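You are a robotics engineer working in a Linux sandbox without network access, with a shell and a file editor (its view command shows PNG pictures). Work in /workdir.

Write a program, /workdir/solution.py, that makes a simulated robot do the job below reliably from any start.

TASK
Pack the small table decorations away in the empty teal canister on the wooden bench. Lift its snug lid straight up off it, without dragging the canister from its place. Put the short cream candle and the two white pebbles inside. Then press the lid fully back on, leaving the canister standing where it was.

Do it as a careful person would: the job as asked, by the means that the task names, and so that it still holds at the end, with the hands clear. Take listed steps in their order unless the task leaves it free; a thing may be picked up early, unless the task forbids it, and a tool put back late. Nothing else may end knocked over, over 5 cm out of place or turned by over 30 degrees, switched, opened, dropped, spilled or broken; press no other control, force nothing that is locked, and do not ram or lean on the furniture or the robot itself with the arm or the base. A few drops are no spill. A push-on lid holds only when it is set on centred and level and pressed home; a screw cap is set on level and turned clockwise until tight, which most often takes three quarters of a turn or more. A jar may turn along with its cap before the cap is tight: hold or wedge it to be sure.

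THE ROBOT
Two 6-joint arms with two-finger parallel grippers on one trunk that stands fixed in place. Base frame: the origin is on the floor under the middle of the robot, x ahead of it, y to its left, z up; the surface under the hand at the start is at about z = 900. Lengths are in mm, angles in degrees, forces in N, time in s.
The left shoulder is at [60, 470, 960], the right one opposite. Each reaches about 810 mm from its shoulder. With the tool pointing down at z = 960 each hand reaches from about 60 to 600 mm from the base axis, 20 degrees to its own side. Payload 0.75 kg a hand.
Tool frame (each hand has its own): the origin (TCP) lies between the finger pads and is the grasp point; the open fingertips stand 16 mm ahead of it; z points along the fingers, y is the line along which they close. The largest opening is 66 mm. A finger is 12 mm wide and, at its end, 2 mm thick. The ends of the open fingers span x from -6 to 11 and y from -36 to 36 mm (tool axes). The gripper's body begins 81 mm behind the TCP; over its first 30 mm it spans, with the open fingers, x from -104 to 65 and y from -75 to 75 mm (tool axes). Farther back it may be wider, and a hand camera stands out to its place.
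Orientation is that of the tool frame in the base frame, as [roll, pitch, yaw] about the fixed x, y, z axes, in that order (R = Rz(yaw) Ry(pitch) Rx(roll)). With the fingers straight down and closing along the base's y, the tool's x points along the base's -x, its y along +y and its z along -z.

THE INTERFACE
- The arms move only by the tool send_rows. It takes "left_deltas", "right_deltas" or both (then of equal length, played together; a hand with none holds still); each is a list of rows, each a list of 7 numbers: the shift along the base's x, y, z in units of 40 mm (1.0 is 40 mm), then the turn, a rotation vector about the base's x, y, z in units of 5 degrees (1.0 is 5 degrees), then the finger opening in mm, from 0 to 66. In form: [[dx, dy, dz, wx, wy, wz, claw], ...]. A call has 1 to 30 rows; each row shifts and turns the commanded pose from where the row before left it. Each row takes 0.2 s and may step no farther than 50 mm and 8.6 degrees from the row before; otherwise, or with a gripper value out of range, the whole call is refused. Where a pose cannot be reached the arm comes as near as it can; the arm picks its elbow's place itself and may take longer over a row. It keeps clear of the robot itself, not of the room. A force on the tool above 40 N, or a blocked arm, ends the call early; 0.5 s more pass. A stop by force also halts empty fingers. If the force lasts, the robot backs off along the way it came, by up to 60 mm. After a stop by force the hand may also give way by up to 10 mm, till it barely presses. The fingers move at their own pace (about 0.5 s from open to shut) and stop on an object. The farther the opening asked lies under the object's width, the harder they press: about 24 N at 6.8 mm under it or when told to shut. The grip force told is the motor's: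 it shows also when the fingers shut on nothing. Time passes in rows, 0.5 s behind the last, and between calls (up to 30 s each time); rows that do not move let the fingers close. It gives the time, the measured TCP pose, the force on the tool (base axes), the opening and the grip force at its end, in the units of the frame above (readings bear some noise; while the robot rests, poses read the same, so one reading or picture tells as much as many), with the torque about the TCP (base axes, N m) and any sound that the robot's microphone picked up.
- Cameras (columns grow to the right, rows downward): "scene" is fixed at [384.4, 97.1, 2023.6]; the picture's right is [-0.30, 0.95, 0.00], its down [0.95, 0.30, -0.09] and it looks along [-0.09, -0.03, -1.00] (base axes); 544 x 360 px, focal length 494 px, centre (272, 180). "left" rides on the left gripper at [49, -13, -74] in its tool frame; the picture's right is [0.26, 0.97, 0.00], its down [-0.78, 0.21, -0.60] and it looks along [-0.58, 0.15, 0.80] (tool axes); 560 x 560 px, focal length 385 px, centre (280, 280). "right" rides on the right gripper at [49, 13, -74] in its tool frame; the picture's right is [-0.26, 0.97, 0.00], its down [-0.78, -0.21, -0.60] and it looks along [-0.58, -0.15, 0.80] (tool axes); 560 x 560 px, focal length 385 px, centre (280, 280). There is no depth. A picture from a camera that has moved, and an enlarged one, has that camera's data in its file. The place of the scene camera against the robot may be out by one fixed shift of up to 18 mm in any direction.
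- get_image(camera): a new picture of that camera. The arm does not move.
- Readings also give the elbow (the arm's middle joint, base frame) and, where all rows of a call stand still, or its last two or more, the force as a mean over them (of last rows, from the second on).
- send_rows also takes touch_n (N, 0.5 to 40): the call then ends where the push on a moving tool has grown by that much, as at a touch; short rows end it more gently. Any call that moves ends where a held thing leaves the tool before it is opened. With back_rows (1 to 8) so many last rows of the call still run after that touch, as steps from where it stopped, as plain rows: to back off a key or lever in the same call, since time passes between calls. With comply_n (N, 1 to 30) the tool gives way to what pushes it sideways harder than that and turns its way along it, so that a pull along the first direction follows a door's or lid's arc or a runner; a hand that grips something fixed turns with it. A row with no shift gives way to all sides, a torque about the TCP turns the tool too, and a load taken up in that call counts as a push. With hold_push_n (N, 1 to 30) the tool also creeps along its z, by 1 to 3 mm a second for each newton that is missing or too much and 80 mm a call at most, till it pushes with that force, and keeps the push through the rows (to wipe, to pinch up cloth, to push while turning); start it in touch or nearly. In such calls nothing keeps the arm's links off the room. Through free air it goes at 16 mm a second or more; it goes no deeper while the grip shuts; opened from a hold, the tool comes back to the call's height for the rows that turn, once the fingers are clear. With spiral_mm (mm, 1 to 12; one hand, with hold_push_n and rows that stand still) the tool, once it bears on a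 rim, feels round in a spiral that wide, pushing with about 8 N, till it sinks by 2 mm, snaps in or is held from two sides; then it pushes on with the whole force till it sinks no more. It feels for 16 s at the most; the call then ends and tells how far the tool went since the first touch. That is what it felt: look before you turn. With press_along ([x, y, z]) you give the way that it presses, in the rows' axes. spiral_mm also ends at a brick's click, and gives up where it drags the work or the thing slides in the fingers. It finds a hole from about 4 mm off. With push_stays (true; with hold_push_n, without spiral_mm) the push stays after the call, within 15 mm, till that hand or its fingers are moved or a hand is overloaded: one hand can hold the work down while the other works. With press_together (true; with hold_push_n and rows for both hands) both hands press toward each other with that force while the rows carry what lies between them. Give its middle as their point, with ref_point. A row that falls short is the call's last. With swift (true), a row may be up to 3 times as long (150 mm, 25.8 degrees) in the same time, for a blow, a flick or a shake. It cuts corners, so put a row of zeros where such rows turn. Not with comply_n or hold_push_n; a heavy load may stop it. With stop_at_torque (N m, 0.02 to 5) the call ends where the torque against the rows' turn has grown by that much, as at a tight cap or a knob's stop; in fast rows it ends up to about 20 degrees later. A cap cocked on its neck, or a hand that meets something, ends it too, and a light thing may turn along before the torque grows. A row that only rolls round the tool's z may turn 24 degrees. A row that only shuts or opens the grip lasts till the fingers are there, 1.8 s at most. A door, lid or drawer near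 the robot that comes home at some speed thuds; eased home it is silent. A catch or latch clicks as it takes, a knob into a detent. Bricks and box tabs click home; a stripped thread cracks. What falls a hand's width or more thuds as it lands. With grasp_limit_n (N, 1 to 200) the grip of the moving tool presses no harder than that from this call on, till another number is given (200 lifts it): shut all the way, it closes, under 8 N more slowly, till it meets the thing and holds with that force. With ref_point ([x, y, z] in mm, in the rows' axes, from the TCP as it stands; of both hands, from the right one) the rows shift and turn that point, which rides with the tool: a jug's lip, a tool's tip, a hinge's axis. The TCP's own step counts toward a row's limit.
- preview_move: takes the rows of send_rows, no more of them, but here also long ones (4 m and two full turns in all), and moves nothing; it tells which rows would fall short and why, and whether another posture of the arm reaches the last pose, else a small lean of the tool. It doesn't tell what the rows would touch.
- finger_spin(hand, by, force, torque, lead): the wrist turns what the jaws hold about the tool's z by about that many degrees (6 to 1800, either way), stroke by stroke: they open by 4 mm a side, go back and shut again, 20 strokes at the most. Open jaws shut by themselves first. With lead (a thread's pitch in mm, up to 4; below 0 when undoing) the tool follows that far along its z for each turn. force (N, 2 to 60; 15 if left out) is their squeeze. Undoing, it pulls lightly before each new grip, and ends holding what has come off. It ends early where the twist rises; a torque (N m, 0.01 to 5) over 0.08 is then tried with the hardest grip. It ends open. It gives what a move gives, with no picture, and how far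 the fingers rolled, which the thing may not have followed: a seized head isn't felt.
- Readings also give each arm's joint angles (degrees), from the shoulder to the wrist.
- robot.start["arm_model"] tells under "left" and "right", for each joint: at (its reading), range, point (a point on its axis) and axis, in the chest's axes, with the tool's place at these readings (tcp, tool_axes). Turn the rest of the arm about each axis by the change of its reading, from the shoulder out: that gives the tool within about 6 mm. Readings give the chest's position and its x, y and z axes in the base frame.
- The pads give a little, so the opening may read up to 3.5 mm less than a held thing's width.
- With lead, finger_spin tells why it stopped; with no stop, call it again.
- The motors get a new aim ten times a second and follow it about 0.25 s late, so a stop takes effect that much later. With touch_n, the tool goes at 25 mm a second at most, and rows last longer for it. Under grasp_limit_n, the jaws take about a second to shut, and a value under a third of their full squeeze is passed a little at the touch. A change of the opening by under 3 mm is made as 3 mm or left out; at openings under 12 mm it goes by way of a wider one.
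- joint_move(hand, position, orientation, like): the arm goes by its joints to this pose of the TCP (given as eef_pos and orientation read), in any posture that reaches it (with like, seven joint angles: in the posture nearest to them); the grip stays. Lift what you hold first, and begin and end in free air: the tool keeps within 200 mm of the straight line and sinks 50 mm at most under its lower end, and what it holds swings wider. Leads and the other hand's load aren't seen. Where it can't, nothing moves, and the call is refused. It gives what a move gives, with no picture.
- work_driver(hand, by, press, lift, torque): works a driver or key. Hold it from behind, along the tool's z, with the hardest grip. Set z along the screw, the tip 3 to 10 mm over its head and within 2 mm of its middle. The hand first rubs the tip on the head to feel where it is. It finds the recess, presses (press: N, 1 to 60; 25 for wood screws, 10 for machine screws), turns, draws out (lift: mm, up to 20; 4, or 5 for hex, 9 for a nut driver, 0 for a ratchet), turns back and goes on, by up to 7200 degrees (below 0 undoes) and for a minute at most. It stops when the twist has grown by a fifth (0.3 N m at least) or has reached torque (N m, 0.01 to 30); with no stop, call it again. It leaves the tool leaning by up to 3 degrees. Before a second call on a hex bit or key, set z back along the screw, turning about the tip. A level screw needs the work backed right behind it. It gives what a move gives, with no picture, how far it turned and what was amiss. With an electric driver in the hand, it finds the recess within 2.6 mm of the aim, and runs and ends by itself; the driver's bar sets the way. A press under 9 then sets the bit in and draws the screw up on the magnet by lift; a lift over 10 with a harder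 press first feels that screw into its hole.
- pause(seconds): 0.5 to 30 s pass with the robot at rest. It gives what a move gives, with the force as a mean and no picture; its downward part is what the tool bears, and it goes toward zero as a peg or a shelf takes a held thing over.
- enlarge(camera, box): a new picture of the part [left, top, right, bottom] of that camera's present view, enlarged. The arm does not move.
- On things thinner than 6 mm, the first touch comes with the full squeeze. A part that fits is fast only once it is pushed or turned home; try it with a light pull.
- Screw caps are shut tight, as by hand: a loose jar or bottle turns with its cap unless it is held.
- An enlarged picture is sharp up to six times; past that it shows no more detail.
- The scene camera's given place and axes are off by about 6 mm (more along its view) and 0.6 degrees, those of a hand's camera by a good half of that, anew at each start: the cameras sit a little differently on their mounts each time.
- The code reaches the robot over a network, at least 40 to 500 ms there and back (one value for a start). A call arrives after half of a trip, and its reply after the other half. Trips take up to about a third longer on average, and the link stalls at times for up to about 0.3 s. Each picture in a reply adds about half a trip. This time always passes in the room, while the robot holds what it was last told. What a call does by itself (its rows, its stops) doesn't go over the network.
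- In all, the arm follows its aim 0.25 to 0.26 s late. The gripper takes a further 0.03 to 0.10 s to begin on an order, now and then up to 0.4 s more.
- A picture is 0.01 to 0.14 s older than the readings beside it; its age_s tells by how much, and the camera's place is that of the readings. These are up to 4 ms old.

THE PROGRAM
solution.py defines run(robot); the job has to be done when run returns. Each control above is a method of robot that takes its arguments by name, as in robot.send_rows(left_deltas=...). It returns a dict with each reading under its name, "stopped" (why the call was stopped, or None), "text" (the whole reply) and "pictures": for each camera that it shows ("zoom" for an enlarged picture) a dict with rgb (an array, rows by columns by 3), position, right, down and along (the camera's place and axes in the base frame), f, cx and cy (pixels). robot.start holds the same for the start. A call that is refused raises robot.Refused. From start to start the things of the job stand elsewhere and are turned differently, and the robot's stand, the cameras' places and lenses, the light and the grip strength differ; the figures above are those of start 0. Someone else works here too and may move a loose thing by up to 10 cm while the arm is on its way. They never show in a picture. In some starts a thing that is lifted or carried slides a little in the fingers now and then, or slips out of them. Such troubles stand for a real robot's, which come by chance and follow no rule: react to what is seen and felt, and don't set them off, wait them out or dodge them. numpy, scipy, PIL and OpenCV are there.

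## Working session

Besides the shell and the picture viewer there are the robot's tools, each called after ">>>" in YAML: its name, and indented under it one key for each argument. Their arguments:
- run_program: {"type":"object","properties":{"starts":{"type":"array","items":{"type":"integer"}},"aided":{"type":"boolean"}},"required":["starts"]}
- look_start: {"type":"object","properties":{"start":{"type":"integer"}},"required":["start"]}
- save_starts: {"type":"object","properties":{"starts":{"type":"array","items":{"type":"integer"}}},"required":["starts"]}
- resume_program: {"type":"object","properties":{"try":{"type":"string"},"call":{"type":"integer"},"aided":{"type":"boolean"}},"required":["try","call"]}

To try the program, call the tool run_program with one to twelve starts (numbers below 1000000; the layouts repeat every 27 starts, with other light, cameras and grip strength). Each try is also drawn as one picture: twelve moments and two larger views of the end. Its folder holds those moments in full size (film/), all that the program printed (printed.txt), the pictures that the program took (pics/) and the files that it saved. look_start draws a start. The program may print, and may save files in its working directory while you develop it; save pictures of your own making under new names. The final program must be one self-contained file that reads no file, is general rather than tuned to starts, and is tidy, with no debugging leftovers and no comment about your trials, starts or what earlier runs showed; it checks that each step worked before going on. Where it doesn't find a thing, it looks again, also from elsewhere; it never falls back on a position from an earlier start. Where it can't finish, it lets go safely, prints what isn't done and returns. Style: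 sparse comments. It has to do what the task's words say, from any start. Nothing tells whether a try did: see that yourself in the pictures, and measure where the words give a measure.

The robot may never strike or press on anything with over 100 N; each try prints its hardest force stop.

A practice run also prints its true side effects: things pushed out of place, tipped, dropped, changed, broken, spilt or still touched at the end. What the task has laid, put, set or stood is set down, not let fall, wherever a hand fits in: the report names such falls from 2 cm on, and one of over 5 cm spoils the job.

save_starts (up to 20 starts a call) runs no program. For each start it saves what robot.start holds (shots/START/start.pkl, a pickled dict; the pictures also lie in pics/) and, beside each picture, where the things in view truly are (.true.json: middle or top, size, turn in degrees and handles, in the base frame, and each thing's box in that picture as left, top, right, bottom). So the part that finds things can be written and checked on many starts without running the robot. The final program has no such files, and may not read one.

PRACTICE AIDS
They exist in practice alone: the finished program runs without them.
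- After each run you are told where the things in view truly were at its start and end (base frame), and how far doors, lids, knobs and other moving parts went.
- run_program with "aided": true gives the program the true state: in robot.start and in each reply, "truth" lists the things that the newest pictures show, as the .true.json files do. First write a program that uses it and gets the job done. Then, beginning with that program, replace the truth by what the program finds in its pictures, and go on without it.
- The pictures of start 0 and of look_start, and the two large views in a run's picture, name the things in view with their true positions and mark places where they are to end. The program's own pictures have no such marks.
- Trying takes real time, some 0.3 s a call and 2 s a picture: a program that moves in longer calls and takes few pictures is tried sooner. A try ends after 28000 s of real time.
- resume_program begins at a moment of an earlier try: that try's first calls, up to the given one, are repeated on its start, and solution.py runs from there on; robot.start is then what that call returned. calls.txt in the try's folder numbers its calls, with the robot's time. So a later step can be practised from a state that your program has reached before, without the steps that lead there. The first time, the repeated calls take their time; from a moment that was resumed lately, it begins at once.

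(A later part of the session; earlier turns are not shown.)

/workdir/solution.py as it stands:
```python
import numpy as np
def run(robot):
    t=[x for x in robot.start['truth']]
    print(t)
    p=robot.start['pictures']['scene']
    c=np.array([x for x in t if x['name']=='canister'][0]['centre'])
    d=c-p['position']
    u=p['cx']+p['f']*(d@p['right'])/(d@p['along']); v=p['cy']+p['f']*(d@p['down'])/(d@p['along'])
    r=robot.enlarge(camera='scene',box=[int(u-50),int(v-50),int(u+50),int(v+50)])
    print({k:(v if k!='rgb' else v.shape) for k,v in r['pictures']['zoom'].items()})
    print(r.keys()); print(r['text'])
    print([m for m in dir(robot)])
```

>>> run_program:
  starts: [7]
  aided: true

```text
start 7: the program ran to its end; ended at 0 s after 1 calls; force stops 0; side effects: none; picture: runs/003_start7/film.png
truly, at the start (base frame, mm): canister middle [396.0, -60.0, 967.0], turned -116.0 degrees; candle middle [473.0, 378.0, 934.0], turned -32.0 degrees; pebble middle [512.0, 313.0, 910.0], turned -133.0 degrees; pebble middle [453.0, 155.0, 911.0], turned 66.0 degrees; ramekin middle [640.0, -450.0, 923.0], turned -90.0 degrees; sponge middle [640.0, -580.0, 916.0]; lid middle [396.0, -60.0, 1043.0], turned -116.0 degrees
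truly, at the end (base frame, mm): canister middle [396.0, -60.0, 967.0], turned -116.0 degrees; candle middle [473.0, 378.0, 934.0], turned -32.0 degrees; pebble middle [512.0, 313.0, 910.0], turned -133.0 degrees; pebble middle [453.0, 155.0, 911.0], turned 66.0 degrees; ramekin middle [640.0, -450.0, 923.0], turned -90.0 degrees; sponge middle [640.0, -580.0, 916.0]; lid middle [396.0, -60.0, 1043.0], turned -116.0 degrees
[{'name': 'canister', 'centre': [396.0, -60.0, 967.0], 'size': [106.0, 106.0, 135.0], 'yaw': -116.0, 'tilt': 0, 'foot_top_z': [900.0, 1035.0]}, {'name': 'candle', 'centre': [473.0, 378.0, 934.0], 'size': [44.0, 44.0, 68.0], 'yaw': -32.0, 'tilt': 0, 'foot_top_z': [900.0, 968.0]}, {'name': 'pebble', 'centre': [512.0, 313.0, 910.0], 'size': [40.0, 25.0, 20.0], 'yaw': -133.0, 'tilt': 0, 'foot_top_z': [900.0, 920.0]}, {'name': 'pebble', 'centre': [453.0, 155.0, 911.0], 'size': [37.0, 30.0, 22.0], 'yaw': 66.0, 'tilt': 0, 'foot_top_z': [900.0, 922.0]}, {'name': 'ramekin', 'centre': [640.0, -450.0, 923.0], 'size': [90.0, 88.0, 46.0], 'yaw': -90.0, 'tilt': 0, 'foot_top_z': [900.0, 946.0]}, {'name': 'sponge', 'centre': [640.0, -580.0, 916.0], 'corners': [[689.0, -558.0, 903.0], [601.0, -543.0, 903.0], [591.0, -602.0, 917.0], [679.0, -617.0, 929.0]], 'top_z': 932.0}, {'name': 'lid', 'centre': [396.0, -60.0, 1043.0], 'size': [112.0, 112.0, 44.0], 'yaw': -116.0, 'tilt': 0, 'foot_top_z': [1021.0, 1065.0], 'handles': [[396.0, -60.0, 1060.0]]}]
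{'position': array([-5.0000e-01, -8.7400e+01,  1.9617e+03]), 'right': array([ 0.0697, -0.9976,  0.    ]), 'down': array([-0.9222, -0.0644, -0.3814]), 'along': array([ 0.3805,  0.0266, -0.9244]), 'f': 1671.9, 'cx': 272.0, 'cy': 162.0, 'age_s': 0.093, 'rgb': (360, 544, 3)}
dict_keys(['stopped', 'text', '3.60 times; it has an f, cx and cy of its own', 'truth', 'pictures'])
3.60 times; it has an f, cx and cy of its own
['Refused', '__class__', '__delattr__', '__dict__', '__dir__', '__doc__', '__eq__', '__firstlineno__', '__format__', '__ge__', '__getattr__', '__getattribute__', '__getstate__', '__gt__', '__hash__', '__init__', '__init_subclass__', '__le__', '__lt__', '__module__', '__ne__', '__new__', '__reduce__', '__reduce_ex__', '__repr__', '__setattr__', '__sizeof__', '__static_attributes__', '__str__', '__subclasshook__', '__weakref__', '_answer', '_n', 'start']
```

```bash
cd /workdir; ls -R runs/003_start7; cat runs/003_start7/calls.txt
```

```text
runs/003_start7:
calls.txt
film
film.png
pics
printed.txt
solution.py

runs/003_start7/film:
00_0s.png
01_0s.png
02_0s.png
03_0s.png
04_0s.png
05_0s.png
06_0s.png
07_0s.png
08_0s.png
09_0s.png
10_0s.png
11_0s.png

runs/003_start7/pics:
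000_left.json
000_left.png
000_right.json
000_right.png
000_scene.json
000_scene.png
001_zoom.json
001_zoom.png
1 0.1 s enlarge
```

View /workdir/runs/003_start7/film.png

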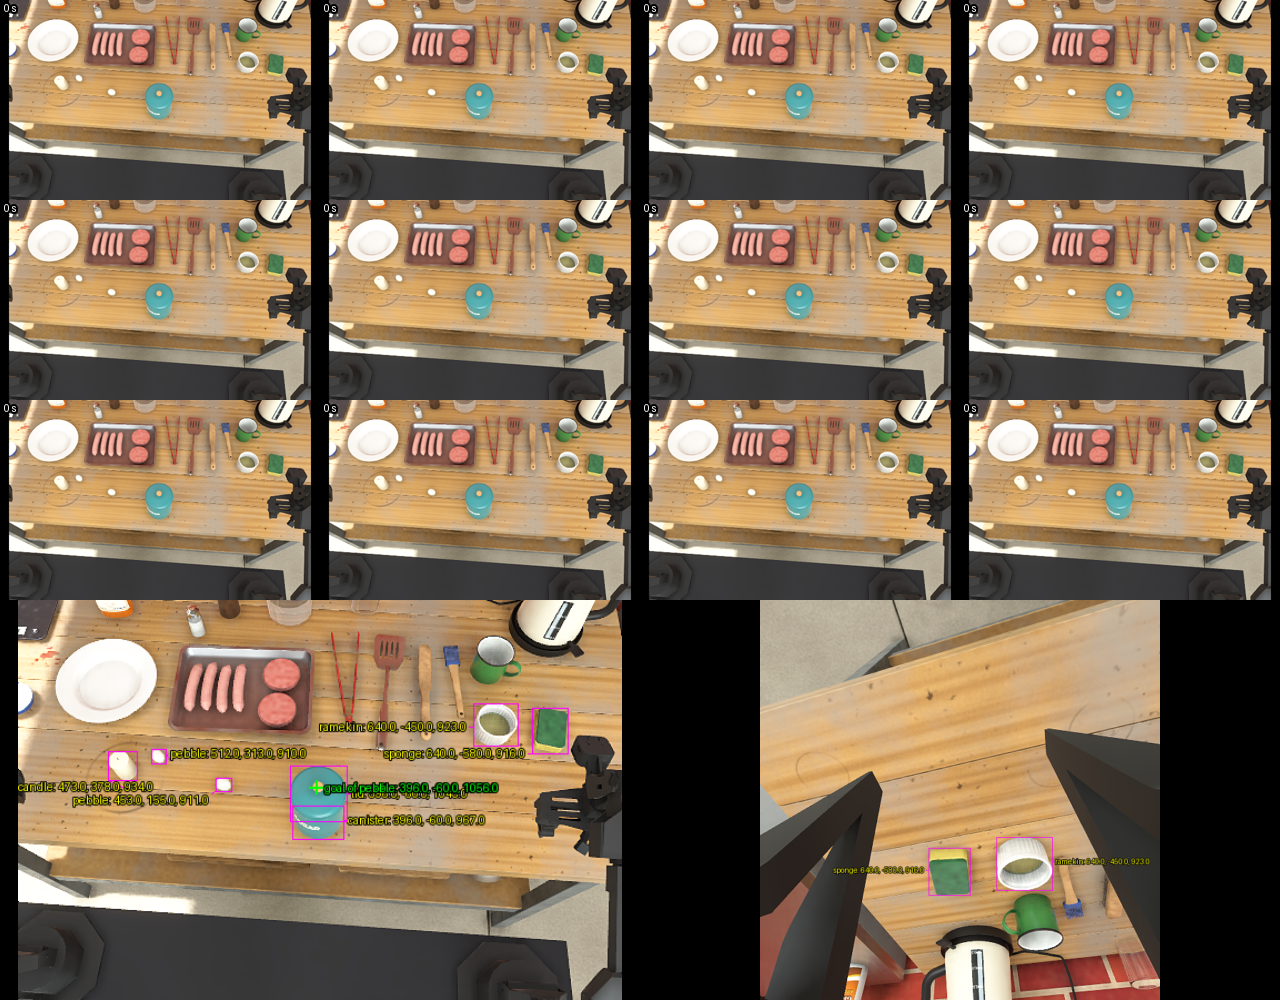

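View /workdir/shots/19/pics/000_right.png

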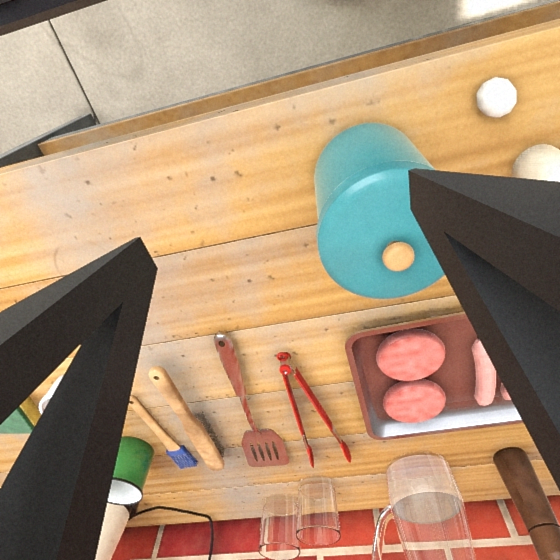

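View /workdir/runs/003_start7/pics/001_zoom.png

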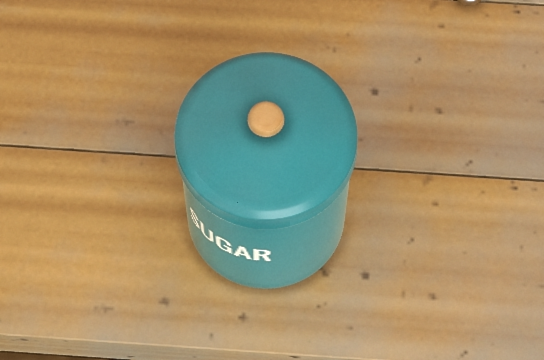

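View /workdir/shots/10/pics/000_left.png

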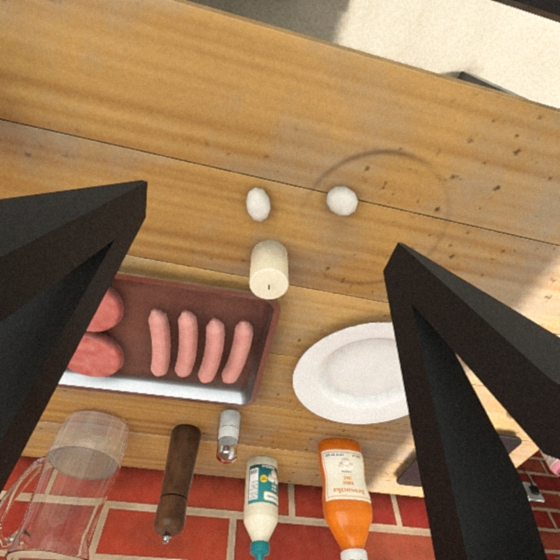

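```bash
cd /workdir; cat > dev/lib0.py <<'E'
import numpy as np, time
from scipy.spatial.transform import Rotation as Rot
np.set_printoptions(precision=1,suppress=True,linewidth=150)
SH={'left':np.array([60.,470,960]),'right':np.array([60.,-470,960])}
def Rof(r,h): return Rot.from_euler('xyz',r[h+'_orientation'],degrees=True).as_matrix()
def Pof(r,h): return np.array(r[h+'_eef_pos'],float)
def frame(az,tilt,spin=0):
    R0=np.diag([-1.,1,-1])
    return Rot.from_euler('z',az,degrees=True).as_matrix()@Rot.from_euler('y',-tilt,degrees=True).as_matrix()@Rot.from_euler('z',spin,degrees=True).as_matrix()@R0
def azim(h,p): return np.degrees(np.arctan2(p[1]-SH[h][1],p[0]-SH[h][0]))
class Arm:
    def __init__(s,robot,h):
        s.rb=robot;s.h=h;s.r=robot.start;s.p=Pof(s.r,h);s.R=Rof(s.r,h);s.g=66
    def go(s,p=None,R=None,g=None,step=30,rstep=6,hold=0,tag='',**kw):
        p=s.p if p is None else np.array(p,float);R=s.R if R is None else R
        g=s.g if g is None else g
        d=p-s.p;w=Rot.from_matrix(R@s.R.T).as_rotvec(degrees=True)
        n=max(1,int(np.ceil(max(np.linalg.norm(d)/step,np.linalg.norm(w)/rstep))))
        rows=[[*map(float,d/n/40),*map(float,w/n/5),float(g)]]*n+[[0,0,0,0,0,0,float(g)]]*hold
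        while rows:
            t=time.time()
            s.r=s.rb.send_rows(**{s.h+'_deltas':rows[:30]},**kw);rows=rows[30:]
            if s.r['stopped']:break
        s.p,s.R,s.g=p,R,g
        s.show(tag)
        return s.r
    def show(s,tag):
        r=s.r;h=s.h
        e=Rot.from_matrix(Rof(r,h)@s.R.T).as_rotvec(degrees=True)
        print(tag,h,'t',r['time'],'cmd',s.p,'err',Pof(r,h)-s.p,'rerr',e,'F',r[h+'_force'],'w',r[h+'_grip_width'],r[h+'_finger_force'],'stop',r['stopped'],list(r.get('pictures',{})),r.get('sound',''))
def tr(r,*names):
    for x in r.get('truth',[]):
        if x['name'] in names: print('    ',x['name'],x['centre'],'yaw',x.get('yaw'),'tilt',x.get('tilt'),x.get('foot_top_z'))
def T(r,name,k=0): return np.array([x for x in r['truth'] if x['name']==name][k]['centre'])
E
cat > dev/e1.py <<'E'
def run(robot):
    c=T(robot.start,'canister')
    A=Arm(robot,'right');L=Arm(robot,'left')
    az=azim('right',c)
    R=frame(az,0)
    A.go([c[0],c[1],1130],R,tag='above')
    print(A.r['text'])
    A.go(hold=2,tag='still');A.go(hold=2,tag='still')
    azl=azim('left',c)
    u=np.array([np.cos(np.radians(azl)),np.sin(np.radians(azl)),0])
    L.go(np.array([c[0],c[1],1080])-u*230,frame(azl,55),tag='look')
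    robot.get_image(camera='left')
    robot.get_image(camera='right')
    A.go([c[0],c[1],1090],R,tag='lower')
    robot.get_image(camera='left')
    robot.get_image(camera='right')
    robot.get_image(camera='scene')
E
cat dev/lib0.py dev/e1.py > solution.py
```

```text
(no output)
```

>>> run_program:
  starts: [2]
  aided: true

```text
start 2: the program ran to its end; ended at 11 s after 10 calls; force stops 0; side effects: none; picture: runs/004_start2/film.png
truly, at the start (base frame, mm): canister middle [402.0, -160.0, 967.0], turned -42.0 degrees; candle middle [450.0, 230.0, 934.0], turned 174.0 degrees; pebble middle [492.0, 68.0, 910.0], turned 159.0 degrees; pebble middle [282.0, 169.0, 911.0], turned 126.0 degrees; lid middle [402.0, -160.0, 1043.0], turned -42.0 degrees; ramekin middle [590.0, -550.0, 923.0], turned -90.0 degrees; dip dish middle [580.0, 570.0, 915.0], turned -90.0 degrees; fifth drink can ring pull middle [595.0, 702.0, 1014.0], turned to -0.0 degrees (shut 0.0, open 100.0); drink can middle [590.0, 700.0, 958.0], turned -70.0 degrees; sponge middle [590.0, -680.0, 916.0]; dinner plate middle [650.0, 370.0, 912.0], turned -90.0 degrees
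truly, at the end (base frame, mm): canister middle [402.0, -160.0, 967.0], turned -42.0 degrees; candle middle [450.0, 230.0, 934.0], turned 174.0 degrees; pebble middle [492.0, 68.0, 910.0], turned 159.0 degrees; lid middle [402.0, -160.0, 1043.0], turned -42.0 degrees; beef patty middle [602.0, -45.0, 913.0], turned -90.0 degrees; tongs middle [705.0, -190.0, 915.0], turned 5.0 degrees; turner middle [680.0, -300.0, 910.0], turned -3.0 degrees; beef patty middle [702.0, -45.0, 913.0], turned -40.0 degrees; meat tray middle [650.0, 40.0, 912.0], turned -88.0 degrees; sausage middle [656.0, 52.0, 916.0]; sausage middle [650.0, 89.0, 916.0]; grill brush middle [670.0, -390.0, 920.0], turned 0.0 degrees; sausage middle [656.0, 126.0, 916.0]; sausage middle [650.0, 163.0, 916.0]
truly, parts that move: fifth drink can ring pull turns from 0 (shut) to 100 (open) degrees: -0 at the start, -0 to -0 on the way, -0 at the end
above right t 2.8 cmd [ 402. -160. 1130.] err [ 0.2 -2.6 -0.3] rerr [-0.3  0.  -0.6] F [-18.6, -16.9, -17.5] w 66.0 0.0 stop None [] 
time: 2.8
left_eef_pos: [300.1, 470.3, 1158.1]
left_orientation: [179.8, -0.3, -179.9]
left_force: [-0.2, 1.7, 0.6]
left_torque: [-0.09, 0.02, -0.07]
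left_grip_width: 66.0
left_finger_force: 0.1
left_joint angles: [0.2, -19.4, 0.0, 90.9, -0.3, 108.8, 0.1]
left_elbow: [17.0, 469.8, 1262.9]
right_eef_pos: [402.2, -162.6, 1129.7]
right_orientation: [-179.8, -0.2, -138.4]
right_force: [-18.6, -16.9, -17.5]
right_torque: [0.1, -0.16, -0.07]
right_grip_width: 66.0
right_finger_force: 0.0
right_joint angles: [42.0, 27.2, 0.0, 37.2, -0.2, 115.8, 0.3]
right_elbow: [201.0, -343.1, 1199.9]
right joints allow a turn about the tool's z of: [170.0, -170.0]
chest position: [-0.1, -0.1, 960.2]
chest axes: [[1.0, 0.0, 0.0], [0.0, 1.0, 0.0], [0.0, 0.0, 1.0]]
still right t 4.0 cmd [ 402. -160. 1130.] err [ 0.7 -1.7  0.2] rerr [-0.1 -0.1 -0.6] F [-13.2, -11.3, -9.4] w 66.0 0.0 stop None [] 
still right t 5.2 cmd [ 402. -160. 1130.] err [ 0.7 -1.6  0.3] rerr [-0.1 -0.1 -0.6] F [-12.2, -9.9, -10.1] w 66.0 0.0 stop None [] 
look left t 8.9 cmd [ 292.3   42.1 1080. ] err [-1.6  3.1 -3.6] rerr [0.8 0.5 0.2] F [-6.5, 13.0, -3.7] w 66.0 0.1 stop None [] 
lower right t 10.3 cmd [ 402. -160. 1090.] err [  4.7   2.2 -13.3] rerr [-1.4  1.4 -0.3] F [20.8, 18.1, 11.3] w 66.0 0.0 stop None []
```

```bash
cd /workdir; ls runs/004_start2/pics; cat > dev/cat.py <<'E'
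import sys
from PIL import Image,ImageDraw
out=sys.argv[1];n=int(sys.argv[2]);fs=sys.argv[3:]
ims=[Image.open(f).convert('RGB') for f in fs]
w=max(i.width for i in ims);h=max(i.height for i in ims)
W=Image.new('RGB',(w*min(n,len(ims)),h*((len(ims)+n-1)//n)))
for k,i in enumerate(ims):
    ImageDraw.Draw(i).text((4,4),fs[k].split('/')[-1],fill='red');W.paste(i,(w*(k%n),h*(k//n)))
if W.width>1700: W=W.resize((1700,W.height*1700//W.width),Image.LANCZOS)
W.save(out)
E
python3 dev/cat.py dev/v.png 3 $(ls runs/004_start2/pics/*.png | grep -v 000_)
```

```text
000_left.json
000_left.png
000_right.json
000_right.png
000_scene.json
000_scene.png
006_left.json
006_left.png
007_right.json
007_right.png
010_left.json
010_left.png
011_right.json
011_right.png
012_scene.json
012_scene.png
```

View /workdir/dev/v.png

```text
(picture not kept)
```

```bash
cd /workdir; cat > dev/e2.py <<'E'
def run(robot):
    c=T(robot.start,'canister')
    A=Arm(robot,'right');L=Arm(robot,'left')
    az=azim('right',c)
    R=frame(az,0)
    A.go([c[0],c[1],1160],R,tag='above')
    A.go(hold=2,tag='still')
    for z in (1150,1140,1130,1120,1110):
        A.go([c[0],c[1],z],tag='down'); print('     ',A.r['right_joint angles'])
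    A.go(hold=4,tag='still')
    for z in (1112,1114,1116,1118,1120,1130):
        A.go([c[0],c[1],z],tag='up'); print('     ',A.r['right_joint angles'])
    for z in (1128,1126,1124,1122,1120,1118):
        A.go([c[0],c[1],z],tag='dn'); print('     ',A.r['right_joint angles'])
    for dy in (2,4,6,8,10,8,6,4,2,0):
        A.go([c[0]-dy*.67,c[1]+dy*.74,1118],tag='side'); print('     ',A.r['right_joint angles'])
    for dy in (2,4,6,8,10,8,6,4,2,0):
        A.go([c[0]+dy*.74,c[1]+dy*.67,1118],tag='rad'); print('     ',A.r['right_joint angles'])
    A.go(g=22,hold=4)
    azl=azim('left',c)
    u=np.array([np.cos(np.radians(azl)),np.sin(np.radians(azl)),0])
    L.go(np.array([c[0],c[1],1090])-u*130,frame(azl,55),tag='look')
    robot.get_image(camera='left')
    robot.enlarge(camera='left',box=[140,110,340,310])
    robot.enlarge(camera='left',box=[60,260,360,560])
E
cat dev/lib0.py dev/e2.py > solution.py
```

```text
(no output)
```

>>> run_program:
  starts: [2]
  aided: true

```text
start 2: the program ran to its end; ended at 44 s after 45 calls; force stops 0; side effects: none; picture: runs/005_start2/film.png
truly, at the start (base frame, mm): canister middle [402.0, -160.0, 967.0], turned -42.0 degrees; candle middle [450.0, 230.0, 934.0], turned 174.0 degrees; pebble middle [492.0, 68.0, 910.0], turned 159.0 degrees; pebble middle [282.0, 169.0, 911.0], turned 126.0 degrees; lid middle [402.0, -160.0, 1043.0], turned -42.0 degrees; ramekin middle [590.0, -550.0, 923.0], turned -90.0 degrees; dip dish middle [580.0, 570.0, 915.0], turned -90.0 degrees; fifth drink can ring pull middle [595.0, 702.0, 1014.0], turned to -0.0 degrees (shut 0.0, open 100.0); drink can middle [590.0, 700.0, 958.0], turned -70.0 degrees; sponge middle [590.0, -680.0, 916.0]; dinner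 plate middle [650.0, 370.0, 912.0], turned -90.0 degrees
truly, at the end (base frame, mm): canister middle [402.0, -160.0, 967.0], turned -42.0 degrees; candle middle [450.0, 230.0, 934.0], turned 174.0 degrees; pebble middle [492.0, 68.0, 910.0], turned 159.0 degrees; lid middle [402.0, -160.0, 1043.0], turned -42.0 degrees; beef patty middle [602.0, -45.0, 913.0], turned -90.0 degrees; tongs middle [705.0, -190.0, 915.0], turned 5.0 degrees; turner middle [680.0, -300.0, 910.0], turned -3.0 degrees; meat tray middle [650.0, 40.0, 912.0], turned -88.0 degrees; sausage middle [656.0, 52.0, 916.0]; sausage middle [650.0, 89.0, 916.0]; beef patty middle [702.0, -45.0, 913.0], turned -40.0 degrees; sausage middle [656.0, 126.0, 916.0]; sausage middle [650.0, 163.0, 916.0]; grill brush middle [670.0, -390.0, 920.0], turned 0.0 degrees
truly, parts that move: fifth drink can ring pull turns from 0 (shut) to 100 (open) degrees: -0 at the start, -0 to -0 on the way, -0 at the end
6, 23.2, 0.0, 49.0, -0.2, 108.8, 1.8]
side right t 27.6 cmd [ 400.7 -158.5 1118. ] err [ -3.1  -6.4 -13.5] rerr [-0.7  0.5 -1.5] F [-3.5, -1.3, -4.6] w 66.0 0.0 stop None [] 
      [42.2, 23.2, 0.0, 49.0, -0.2, 108.8, 1.4]
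side right t 28.4 cmd [ 402. -160. 1118.] err [ -3.   -6.4 -13.5] rerr [-0.7  0.5 -1.5] F [-5.4, -3.3, -6.5] w 66.0 0.0 stop None [] 
      [41.9, 23.2, 0.0, 49.0, -0.2, 108.8, 1.1]
rad right t 29.3 cmd [ 403.5 -158.7 1118. ] err [ -4.   -7.7 -10.4] rerr [-0.5  0.2 -1.5] F [-15.0, -12.4, -13.6] w 66.0 0.0 stop None [] 
      [41.9, 23.2, 0.0, 48.4, -0.2, 109.0, 1.1]
rad right t 30.1 cmd [ 405.  -157.3 1118. ] err [-5.2 -9.  -9.6] rerr [-0.4  0.2 -1.5] F [-15.8, -12.6, -15.3] w 66.0 0.0 stop None [] 
      [41.9, 23.2, 0.0, 48.2, -0.2, 109.0, 1.0]
rad right t 30.9 cmd [ 406.4 -156.  1118. ] err [-5.7 -9.8 -5.5] rerr [-0.1 -0.1 -1.5] F [-18.3, -16.0, -15.9] w 66.0 0.1 stop None [] 
      [41.8, 23.4, 0.0, 47.0, -0.2, 109.6, 1.0]
rad right t 31.7 cmd [ 407.9 -154.6 1118. ] err [-5.6 -9.9 -6. ] rerr [-0.1 -0.2 -1.5] F [-20.4, -16.2, -16.5] w 66.0 0.1 stop None [] 
      [41.8, 24.0, 0.0, 46.1, -0.2, 109.9, 1.0]
rad right t 32.6 cmd [ 409.4 -153.3 1118. ] err [ -5.6 -10.4  -5.6] rerr [-0.1 -0.2 -1.5] F [-20.6, -17.2, -16.3] w 66.0 0.1 stop None [] 
      [41.8, 24.6, 0.0, 45.1, -0.2, 110.3, 1.0]
rad right t 33.4 cmd [ 407.9 -154.6 1118. ] err [-4.  -9.1 -5.6] rerr [-0.1 -0.2 -1.5] F [6.9, 6.6, 8.4] w 66.0 0.1 stop None [] 
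      [41.8, 24.6, 0.0, 45.1, -0.2, 110.3, 1.0]
rad right t 34.2 cmd [ 406.4 -156.  1118. ] err [-2.5 -7.8 -9.4] rerr [-0.4  0.2 -1.5] F [13.9, 11.8, 12.6] w 66.0 0.1 stop None [] 
      [41.8, 24.6, 0.0, 45.8, -0.2, 110.0, 1.0]
rad right t 35.0 cmd [ 405.  -157.3 1118. ] err [ -1.7  -6.9 -12.9] rerr [-0.7  0.5 -1.5] F [17.6, 15.7, 13.5] w 66.0 0.3 stop None [] 
      [41.8, 24.6, 0.0, 46.6, -0.2, 109.8, 1.0]
rad right t 35.9 cmd [ 403.5 -158.7 1118. ] err [ -1.4  -6.5 -16.4] rerr [-1.   0.8 -1.5] F [20.2, 18.2, 14.0] w 66.0 0.0 stop None [] 
      [41.8, 24.2, 0.0, 47.9, -0.2, 109.3, 1.0]
rad right t 36.7 cmd [ 402. -160. 1118.] err [ -0.9  -6.2 -16. ] rerr [-1.   0.8 -1.5] F [20.6, 18.1, 14.2] w 66.0 0.0 stop None [] 
      [41.8, 23.8, 0.0, 48.6, -0.2, 109.0, 1.0]
 right t 38.8 cmd [ 402. -160. 1118.] err [ -1.   -6.3 -15.6] rerr [-1.   0.8 -1.5] F [4.0, 3.0, -2.3] w 21.6 0.0 stop None [] 
look left t 43.1 cmd [ 340.   -45.7 1090. ] err [ -1.4   3.2 -10.1] rerr [0.6 0.7 0.3] F [-8.2, 16.2, -4.5] w 66.0 0.0 stop None []
```

```bash
cd /workdir; head -52 runs/005_start2/printed.txt | paste - - | cut -c1-260 | sed 's/stop None \[\]//; s/w 66.0 0..//' ; head -2 runs/005_start2/printed.txt; python3 dev/cat.py dev/v.png 3 $(ls runs/005_start2/pics/*.png | grep -v 000_)
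```

```text
above right t 2.9 cmd [ 402. -160. 1160.] err [ -2.7 -12.1  -2.5] rerr [-0.2 -0.1 -1.9] F [-18.4, -16.3, -18.8]   	still right t 4.1 cmd [ 402. -160. 1160.] err [ -2.6 -11.8  -2.1] rerr [-0.  -0.3 -1.8] F [-17.8, -15.2, -16.0] w 66.0 0.0 
down right t 4.9 cmd [ 402. -160. 1150.] err [  2.1  -7.4 -15.7] rerr [-1.1  0.9 -1.8] F [22.4, 20.0, 17.3]   	      [41.4, 29.2, 0.0, 32.7, -0.2, 119.5, 0.8]
down right t 5.7 cmd [ 402. -160. 1140.] err [  1.8  -8.  -15.4] rerr [-1.   0.8 -1.8] F [22.6, 19.7, 17.1]   	      [41.4, 27.0, 0.0, 38.6, -0.2, 115.8, 0.8]
down right t 6.5 cmd [ 402. -160. 1130.] err [  2.2  -7.4 -16. ] rerr [-1.1  0.9 -1.7] F [21.9, 19.4, 14.9]   	      [41.4, 25.7, 0.0, 43.0, -0.2, 112.7, 0.8]
down right t 7.4 cmd [ 402. -160. 1120.] err [  0.5  -7.1 -15.2] rerr [-1.1  0.9 -1.6] F [22.1, 18.2, 14.4]   	      [41.6, 24.3, 0.0, 47.2, -0.2, 110.0, 0.8]
down right t 8.2 cmd [ 402. -160. 1110.] err [  0.7  -6.6 -16.5] rerr [-1.1  0.9 -1.6] F [21.2, 16.9, 12.9]   	      [41.6, 23.4, 0.0, 50.8, -0.2, 107.2, 0.8]
still right t 9.8 cmd [ 402. -160. 1110.] err [  0.6  -6.6 -16.6] rerr [-1.   0.8 -1.5] F [19.2, 15.1, 11.1]   	up right t 10.7 cmd [ 402. -160. 1112.] err [ -0.1  -6.8 -18.4] rerr [-1.1  0.9 -1.5] F [8.3, 6.0, -0.3] w 66.0 0.1 stop None 
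      [41.7, 23.3, 0.0, 51.0, -0.2, 107.2, 0.8]	up right t 11.5 cmd [ 402. -160. 1114.] err [ -1.3  -7.6 -18.8] rerr [-1.3  1.1 -1.5] F [-5.7, -4.8, -11.9]   
      [41.7, 23.3, 0.0, 50.7, -0.2, 107.8, 0.8]	up right t 12.4 cmd [ 402. -160. 1116.] err [ -1.6  -8.  -18.7] rerr [-1.3  1.1 -1.5] F [-4.3, -4.6, -11.5]   
      [41.7, 23.3, 0.0, 50.3, -0.2, 108.1, 0.8]	up right t 13.2 cmd [ 402. -160. 1118.] err [ -1.8  -8.2 -18.2] rerr [-1.1  1.  -1.4] F [-6.9, -6.2, -12.4]   
      [41.7, 23.2, 0.0, 49.8, -0.2, 108.5, 0.8]	up right t 14.0 cmd [ 402. -160. 1120.] err [ -2.5  -8.5 -14.9] rerr [-0.9  0.7 -1.4] F [-9.8, -9.1, -12.5]   
      [41.7, 23.2, 0.0, 48.8, -0.2, 109.1, 0.8]	up right t 15.0 cmd [ 402. -160. 1130.] err [ -4.3 -10.   -7.3] rerr [-0.2 -0.1 -1.4] F [-17.8, -16.2, -16.9]   
      [41.7, 23.2, 0.0, 45.3, -0.2, 111.6, 0.8]	dn right t 15.8 cmd [ 402. -160. 1128.] err [-4.2 -9.9 -5.1] rerr [-0.2 -0.1 -1.4] F [-17.1, -16.0, -14.6]   
      [41.7, 23.3, 0.0, 45.1, -0.2, 111.7, 0.8]	dn right t 16.6 cmd [ 402. -160. 1126.] err [-3.  -8.8 -4.8] rerr [-0.  -0.3 -1.4] F [9.6, 8.2, 11.9]   
      [41.7, 23.3, 0.0, 45.4, -0.2, 111.2, 0.8]	dn right t 17.4 cmd [ 402. -160. 1124.] err [-2.8 -8.8 -5.5] rerr [-0.1 -0.1 -1.4] F [10.8, 10.7, 11.9]   
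      [41.7, 23.3, 0.0, 46.0, -0.2, 110.8, 0.8]	dn right t 18.2 cmd [ 402. -160. 1122.] err [-2.3 -8.1 -7.4] rerr [-0.3  0.  -1.4] F [12.2, 10.8, 11.3]   
      [41.7, 23.3, 0.0, 46.8, -0.2, 110.2, 0.8]	dn right t 19.1 cmd [ 402. -160. 1120.] err [-1.7 -7.8 -8.5] rerr [-0.4  0.2 -1.4] F [14.3, 11.5, 12.6]   
      [41.7, 23.3, 0.0, 47.4, -0.2, 109.8, 0.8]	dn right t 20.0 cmd [ 402. -160. 1118.] err [ -1.4  -7.3 -11.2] rerr [-0.5  0.3 -1.4] F [16.4, 13.2, 12.5]   
      [41.7, 23.3, 0.0, 48.3, -0.2, 109.1, 0.8]	side right t 20.8 cmd [ 400.7 -158.5 1118. ] err [ -1.8  -6.9 -13.2] rerr [-0.7  0.5 -1.4] F [17.5, 15.1, 11.7]   
      [42.0, 23.3, 0.0, 48.8, -0.2, 108.8, 1.1]	side right t 21.7 cmd [ 399.3 -157.  1118. ] err [ -1.5  -7.2 -13.3] rerr [-0.7  0.5 -1.4] F [10.0, 8.4, 7.4]   
      [42.2, 23.3, 0.0, 48.8, -0.2, 108.8, 1.3]	side right t 22.5 cmd [ 398.  -155.6 1118. ] err [ -1.2  -7.4 -13.5] rerr [-0.7  0.5 -1.4] F [10.8, 8.7, 6.8]   
      [42.4, 23.3, 0.0, 48.9, -0.2, 108.8, 1.5]	side right t 23.3 cmd [ 396.6 -154.1 1118. ] err [ -0.7  -8.2 -14.4] rerr [-0.7  0.5 -1.4] F [17.1, 14.6, 11.9]   
      [42.6, 23.2, 0.0, 49.0, -0.2, 108.7, 1.6]	side right t 24.1 cmd [ 395.3 -152.6 1118. ] err [ -1.2  -7.6 -14.2] rerr [-0.7  0.5 -1.4] F [10.1, 8.5, 5.2]   
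      [42.9, 23.2, 0.0, 49.1, -0.2, 108.7, 2.0]	side right t 24.9 cmd [ 396.6 -154.1 1118. ] err [ -2.6  -6.2 -14.1] rerr [-0.7  0.5 -1.4] F [11.4, 10.9, 7.5]   
      [42.9, 23.2, 0.0, 49.1, -0.2, 108.7, 2.0]	side right t 25.8 cmd [ 398.  -155.6 1118. ] err [ -3.3  -6.2 -14.3] rerr [-0.8  0.6 -1.5] F [-8.7, -6.9, -11.1]   
      [42.7, 23.2, 0.0, 49.1, -0.2, 108.8, 1.9]	side right t 26.8 cmd [ 399.3 -157.  1118. ] err [ -3.9  -5.8 -14. ] rerr [-0.8  0.6 -1.5] F [-7.4, -5.1, -8.7]   
above right t 2.9 cmd [ 402. -160. 1160.] err [ -2.7 -12.1  -2.5] rerr [-0.2 -0.1 -1.9] F [-18.4, -16.3, -18.8] w 66.0 0.1 stop None [] 
still right t 4.1 cmd [ 402. -160. 1160.] err [ -2.6 -11.8  -2.1] rerr [-0.  -0.3 -1.8] F [-17.8, -15.2, -16.0] w 66.0 0.0 stop None [] 
```

View /workdir/dev/v.png

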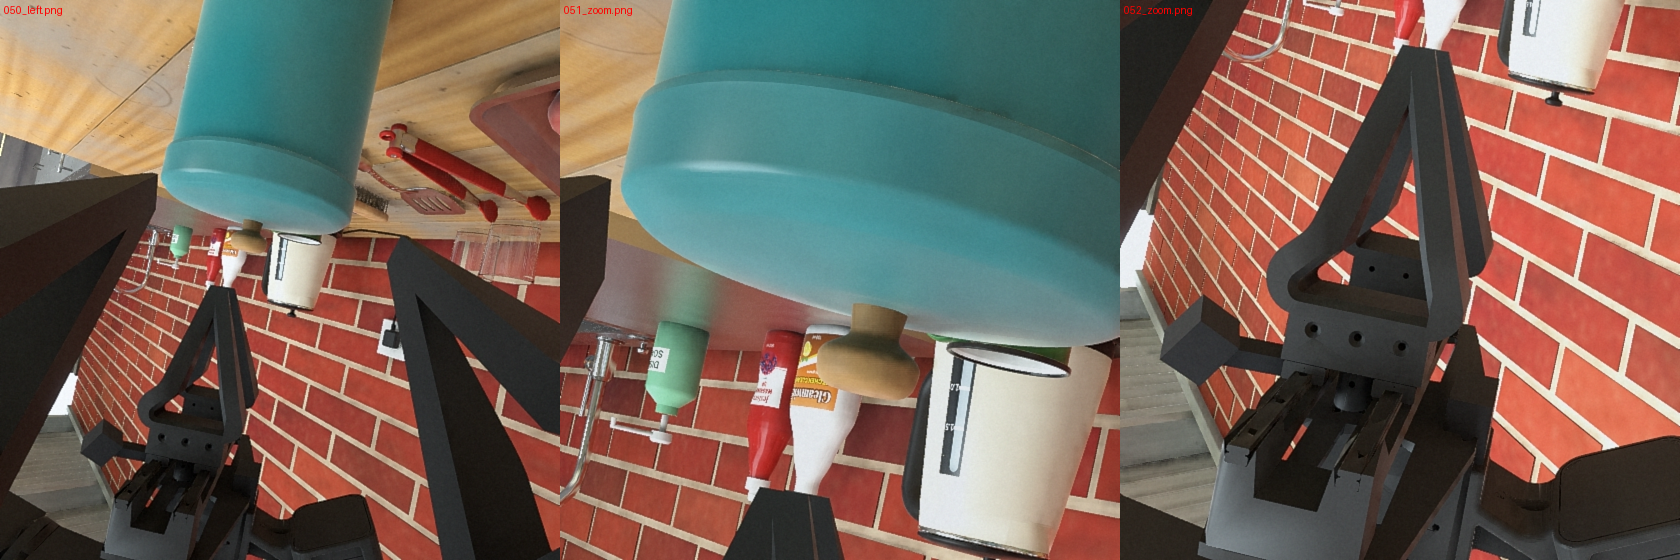

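```bash
cd /workdir; cat >> dev/lib0.py <<'E'
UP,FORE,HAND,BEND=305.85,300.,199.7,11.23
def rot(ax,a): return Rot.from_euler(ax,a,degrees=True).as_matrix()
TOOL=np.array([[0,0,1.],[0,1,0],[-1,0,0]])
def fk(h,q):
    R=rot('z',q[0]); p=SH[h]+R@rot('y',q[1]+BEND)@[0,0,UP]
    R=R@rot('y',q[1]+q[2]-90); p=p+R[:,0]*FORE
    R=R@rot('x',q[3])@rot('y',q[4]); p=p+R[:,0]*HAND
    return p,R@rot('x',q[5])@TOOL
def ik(h,p,R):
    w=p-R[:,2]*HAND-SH[h]; q0=np.degrees(np.arctan2(w[1],w[0])); r=np.hypot(w[0],w[1]); d=min(np.linalg.norm(w),UP+FORE-1e-6)
    el=np.degrees(np.arctan2(w[2],r)); a=np.degrees(np.arccos((UP**2+d*d-FORE**2)/(2*UP*d))); b=np.degrees(np.arccos((FORE**2+d*d-UP**2)/(2*FORE*d)))
    q1=90-(el+a)-BEND; q2=90-(el-b)-q1
    M=(rot('z',q0)@rot('y',q1+q2-90)).T@R@TOOL.T
    e=Rot.from_matrix(M).as_euler('XYX',degrees=True)
    return np.array([q0,q1,q2,*e])
def wreach(h,p,R): return np.linalg.norm(p-R[:,2]*HAND-SH[h])
E
cat > dev/e3.py <<'E'
import pickle
def run(robot):
    rng=np.random.default_rng(0);log=[]
    for h in ('right','left'):
        A=Arm(robot,h);A.show=lambda t:None
        sg=1 if h=='right' else -1
        print(ik(h,A.p,A.R),robot.start[h+'_joint angles'])
        for k in range(14):
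            while True:
                az=sg*rng.uniform(-5,35);d=rng.uniform(330,600);z=rng.uniform(1030,1130)
                p=SH[h]+[d*np.cos(np.radians(az)),d*np.sin(np.radians(az)),z-960]
                R=frame(az,rng.uniform(0,35),rng.uniform(-40,40))
                if wreach(h,p,R)<585 and p[0]<480 and abs(p[1])>260:break
            A.go(p,R,hold=1);log.append((h,A.p,A.R,A.r['text'],Pof(A.r,h),Rof(A.r,h)))
            for j in range(3):
                q=ik(h,A.p,A.R)+rng.choice([-1,1],6)*rng.uniform(.3,2.5,6)
                A.go(*fk(h,q));log.append((h,A.p,A.R,A.r['text'],Pof(A.r,h),Rof(A.r,h)))
    pickle.dump(log,open('log.pkl','wb'))
E
cat dev/lib0.py dev/e3.py > solution.py; python3 -c "
exec(open('dev/lib0.py').read())
q=np.array([20,10,60,15,100,-30.]);print(ik('left',*fk('left',q)),fk('left',[0,-19.24,90.89,0,108.86,0]))"
```

```text
[ 20.  10.  60.  15. 100. -30.] (array([ 300.3,  470. , 1157.6]), array([[-1.,  0., -0.],
       [ 0.,  1.,  0.],
       [ 0.,  0., -1.]]))
```

>>> run_program:
  starts: [3,4]
  aided: true

```text
start 3: the program ran to its end; ended at 144 s after 112 calls; force stops 0; side effects: none; picture: runs/006_start3/film.png
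truly, at the start (base frame, mm): canister middle [415.0, -9.0, 967.0], turned 157.0 degrees; candle middle [388.0, 309.0, 934.0], turned 169.0 degrees; pebble middle [411.0, 238.0, 910.0], turned -39.0 degrees; pebble middle [420.0, 115.0, 911.0], turned -40.0 degrees; ramekin middle [590.0, -450.0, 923.0], turned -90.0 degrees; sponge middle [590.0, -580.0, 916.0]; dip dish middle [580.0, 670.0, 915.0], turned -90.0 degrees; dinner plate middle [650.0, 470.0, 912.0], turned -90.0 degrees
truly, at the end (base frame, mm): canister middle [415.0, -9.0, 967.0], turned 157.0 degrees; candle middle [488.0, 318.0, 934.0], turned 167.0 degrees; pebble middle [411.0, 238.0, 910.0], turned -39.0 degrees; pebble middle [420.0, 115.0, 911.0], turned -40.0 degrees; sausage middle [650.0, 263.0, 916.0]; sausage middle [656.0, 226.0, 916.0]; sausage middle [650.0, 189.0, 916.0]; sausage middle [656.0, 152.0, 916.0]; meat tray middle [650.0, 140.0, 912.0], turned -88.0 degrees; dinner plate middle [650.0, 470.0, 912.0], turned -90.0 degrees; ramekin middle [590.0, -450.0, 923.0], turned -90.0 degrees; beef patty middle [602.0, 55.0, 913.0], turned -90.0 degrees; lid middle [415.0, -9.0, 1043.0], turned 157.0 degrees; sponge middle [590.0, -580.0, 916.0]; grill brush middle [670.0, -290.0, 920.0], turned 0.0 degrees; turner middle [680.0, -200.0, 910.0], turned -3.0 degrees
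truly, parts that move: kettle switch turns from 0 (shut) to 14 (open) degrees: 0 at the start, 0 to 0 on the way, 0 at the end
[  0.1 -19.3  90.8  -0.1 108.8  -0.1] [0.0, -19.3, 0.0, 90.8, -0.1, 108.9, -0.2]
[ -0.1 -19.4  90.9  -0.  108.8  -0. ] [0.1, -19.3, 0.0, 90.8, 0.0, 108.8, 0.0]

start 4: the program ran to its end; ended at 179 s after 112 calls; force stops 0; side effects: none; picture: runs/006_start4/film.png
truly, at the start (base frame, mm): canister middle [359.0, -47.0, 967.0], turned 82.0 degrees; candle middle [494.0, 245.0, 934.0], turned 8.0 degrees; pebble middle [498.0, 129.0, 910.0], turned -61.0 degrees; pebble middle [419.0, 267.0, 911.0], turned -174.0 degrees; ramekin middle [640.0, -500.0, 923.0], turned -90.0 degrees; dip dish middle [630.0, 620.0, 915.0], turned -90.0 degrees; lid middle [359.0, -47.0, 1043.0], turned 82.0 degrees; sponge middle [640.0, -630.0, 916.0]
truly, at the end (base frame, mm): canister middle [359.0, -47.0, 967.0], turned 82.0 degrees; candle middle [494.0, 245.0, 934.0], turned 8.0 degrees; pebble middle [498.0, 129.0, 910.0], turned -61.0 degrees; pebble middle [419.0, 267.0, 911.0], turned -174.0 degrees; sausage middle [700.0, 213.0, 916.0]; dinner plate middle [700.0, 420.0, 912.0], turned -90.0 degrees; sausage middle [706.0, 176.0, 916.0]; lid middle [359.0, -47.0, 1043.0], turned 82.0 degrees; sausage middle [700.0, 139.0, 916.0]; ramekin middle [640.0, -500.0, 923.0], turned -90.0 degrees; sausage middle [706.0, 102.0, 916.0]; meat tray middle [700.0, 90.0, 912.0], turned -88.0 degrees; beef patty middle [652.0, 5.0, 913.0], turned -90.0 degrees; dip dish middle [630.0, 620.0, 915.0], turned -90.0 degrees; turner middle [730.0, -250.0, 910.0], turned -3.0 degrees; grill brush middle [720.0, -340.0, 920.0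], turned 0.0 degrees
truly, parts that move: sixth drink can ring pull turns from 0 (shut) to 100 (open) degrees: -0 at the start, -0 to -0 on the way, -0 at the end
[  0.1 -19.3  90.8  -0.1 108.9   0. ] [0.0, -19.3, 0.0, 90.8, -0.1, 108.9, 0.0]
[  0.  -19.4  90.9   0.1 108.8   0.2] [-0.1, -19.3, 0.0, 90.9, -0.1, 108.9, -0.3]
```

```bash
cd /workdir; cat > dev/a3.py <<'E'
exec(open('dev/lib0.py').read())
import pickle,sys
np.set_printoptions(precision=2)
for d in sys.argv[1:]:
    log=pickle.load(open(d+'/log.pkl','rb'))
    for H in('right','left'):
        L=[l for l in log if l[0]==H]
        qc=np.array([ik(H,l[1],l[2]) for l in L]);qm=np.array([ik(H,l[4],l[5]) for l in L])
        e=qc-qm;dq=np.diff(qm,axis=0,prepend=qm[:1])
        print(d,H)
        for j in range(6):
            a=e[dq[:,j]>.2,j];b=e[dq[:,j]<-.2,j]
            print(j,'pos %.2f sd %.2f (%d)  neg %.2f sd %.2f (%d)'%(a.mean(),a.std(),len(a),b.mean(),b.std(),len(b)))
        if H=='right' and d==sys.argv[1]:
            for k in range(24): print(qc[k].round(1),e[k],np.sign(dq[k]*(abs(dq[k])>.1)))
E
python3 dev/a3.py runs/006_start3 runs/006_start4
```

```text
runs/006_start3 right
0 pos 0.30 sd 0.22 (28)  neg -0.12 sd 0.29 (25)
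1 pos 0.72 sd 0.23 (16)  neg -1.09 sd 0.27 (26)
2 pos -0.14 sd 0.32 (23)  neg -1.16 sd 0.33 (21)
3 pos 0.18 sd 0.34 (28)  neg -0.12 sd 0.32 (24)
4 pos 0.50 sd 0.24 (29)  neg -0.17 sd 0.22 (23)
5 pos 0.26 sd 0.28 (25)  neg -0.11 sd 0.41 (25)
[ 20.5   8.1  84.7   0.   86.6 -25.1] [ 0.28  0.49 -1.02 -0.23 -0.27 -0.05] [0. 0. 0. 0. 0. 0.]
[ 22.   10.4  86.8   0.3  88.8 -24.7] [ 0.47  0.57 -0.03 -0.27  0.39  0.45] [ 1.  1.  1.  1.  1. -1.]
[ 23.5  11.4  88.1  -0.1  88.2 -22.9] [ 0.31  0.59 -0.18 -0.31  0.07  0.48] [ 1.  1.  1. -1. -1.  1.]
[ 26.   13.9  86.3   1.7  90.  -24.1] [ 0.39  0.62 -1.04 -0.02  0.39 -0.11] [ 1.  1. -1.  1.  1. -1.]
[ 18.8  -7.7 102.5   0.   54.   21.8] [-0.06 -1.31  0.12 -0.03 -0.54  0.35] [-1. -1.  1. -1. -1.  1.]
[ 20.8  -6.8 100.3  -0.4  53.   22.5] [ 0.37 -0.47 -1.19  0.19 -0.18  0.12] [ 1.  0. -1. -1. -1.  1.]
[ 21.2  -8.  101.    0.1  54.6  21.5] [ 0.16 -1.35 -0.41  0.38 -0.04 -0.29] [ 1. -1.  0.  1.  1. -1.]
[ 22.3  -7.5 102.7  -2.3  55.8  23.9] [ 0.11 -0.77 -0.07  0.07  0.37 -0.03] [ 1.  0.  1. -1.  1.  1.]
[ 5.4  2.7 75.8  0.  93.6 30. ] [-0.41  0.91 -1.54  0.63  0.57  0.06] [-1.  1. -1.  1.  1.  1.]
[ 7.4  1.2 76.7  1.2 95.7 31.7] [ 0.2  -0.71 -0.46  0.61  0.52  0.34] [ 1.  0. -1.  1.  1.  1.]
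[ 9.   3.4 77.3  0.  93.4 32.1] [ 0.25  0.65 -0.37 -0.06  0.1   0.16] [ 1.  1.  1. -1. -1.  1.]
[ 9.4  4.5 77.8 -1.7 94.3 34. ] [ 0.17  0.65 -0.23  0.1   0.46  0.29] [ 1.  1.  1. -1.  1.  1.]
[32.8  0.5 78.6 -0.  98.8  9.5] [ 0.1  -0.85 -1.25  0.32  0.67 -0.27] [ 1. -1.  1.  1.  1. -1.]
[30.7 -0.4 77.7 -2.2 96.6 11. ] [-0.27 -1.57 -1.01 -0.15  0.07  0.3 ] [-1. -1. -1. -1. -1.  1.]
[31.4 -2.7 79.8 -0.4 99.   8.6] [-0.06 -1.39 -0.11  0.49  0.66 -0.43] [ 1. -1.  1.  1.  1. -1.]
[ 32.1  -0.9  81.6   0.2 100.1   6.3] [-0.19  0.51 -0.25  0.35  0.7  -0.7 ] [ 1. -1.  1.  1.  1. -1.]
[ 24.  -20.1 114.1   0.   55.5   2.2] [-0.48 -0.94  0.01  0.45 -0.33 -0.67] [-1. -1.  1. -1. -1. -1.]
[ 24.6 -19.6 113.6   2.2  57.2   3.6] [-0.04 -0.45 -0.43  0.6   0.39  0.13] [1. 0. 0. 1. 1. 1.]
[ 22.8 -21.  112.2   4.2  56.7   2. ] [-0.44 -0.78 -1.11  0.65 -0.11 -0.67] [-1. -1. -1.  1.  0. -1.]
[ 20.3 -21.7 114.6   6.3  58.   -0.1] [-0.06 -0.75 -0.03 -0.04  0.34  0.14] [-1. -1.  1.  1.  1. -1.]
[10.3 -5.8 87.6 -0.  70.8  1.2] [-0.18  0.59 -1.19  0.04  0.36  0.29] [-1.  1. -1. -1.  1.  1.]
[ 8.4 -7.8 85.6  1.  72.8  0.4] [-0.35 -1.11 -1.68  0.38  0.91 -0.21] [-1. -1. -1.  1.  1. -1.]
[ 7.9 -9.  85.9 -0.9 70.6  1. ] [-0.51 -1.22 -1.09  0.23  0.04 -0.26] [-1. -1. -1. -1. -1.  1.]
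[ 5.7 -7.8 83.4  1.5 69.2  2.9] [-0.4   0.03 -1.39  0.35  0.18  0.34] [-1.  0. -1.  1. -1.  1.]
runs/006_start3 left
0 pos 0.24 sd 0.20 (26)  neg -0.22 sd 0.24 (23)
1 pos 0.40 sd 0.27 (23)  neg -1.49 sd 0.17 (16)
2 pos 0.24 sd 0.30 (19)  neg -0.66 sd 0.23 (28)
3 pos 0.27 sd 0.27 (27)  neg -0.07 sd 0.32 (25)
4 pos 0.39 sd 0.25 (28)  neg -0.36 sd 0.22 (25)
5 pos 0.21 sd 0.31 (26)  neg -0.23 sd 0.27 (23)
runs/006_start4 right
0 pos 0.38 sd 0.32 (28)  neg -0.13 sd 0.33 (24)
1 pos 0.63 sd 0.24 (15)  neg -1.08 sd 0.26 (25)
2 pos -0.32 sd 0.46 (24)  neg -1.12 sd 0.37 (20)
3 pos 0.09 sd 0.36 (29)  neg -0.10 sd 0.39 (24)
4 pos 0.56 sd 0.30 (28)  neg 0.01 sd 0.26 (21)
5 pos 0.13 sd 0.39 (25)  neg -0.03 sd 0.44 (26)
runs/006_start4 left
0 pos 0.11 sd 0.23 (26)  neg -0.24 sd 0.28 (22)
1 pos 0.50 sd 0.23 (22)  neg -1.30 sd 0.34 (16)
2 pos 0.08 sd 0.46 (20)  neg -1.08 sd 0.39 (27)
3 pos 0.29 sd 0.32 (25)  neg 0.03 sd 0.34 (25)
4 pos 0.38 sd 0.26 (27)  neg -0.15 sd 0.27 (26)
5 pos -0.03 sd 0.34 (27)  neg -0.26 sd 0.35 (24)
```

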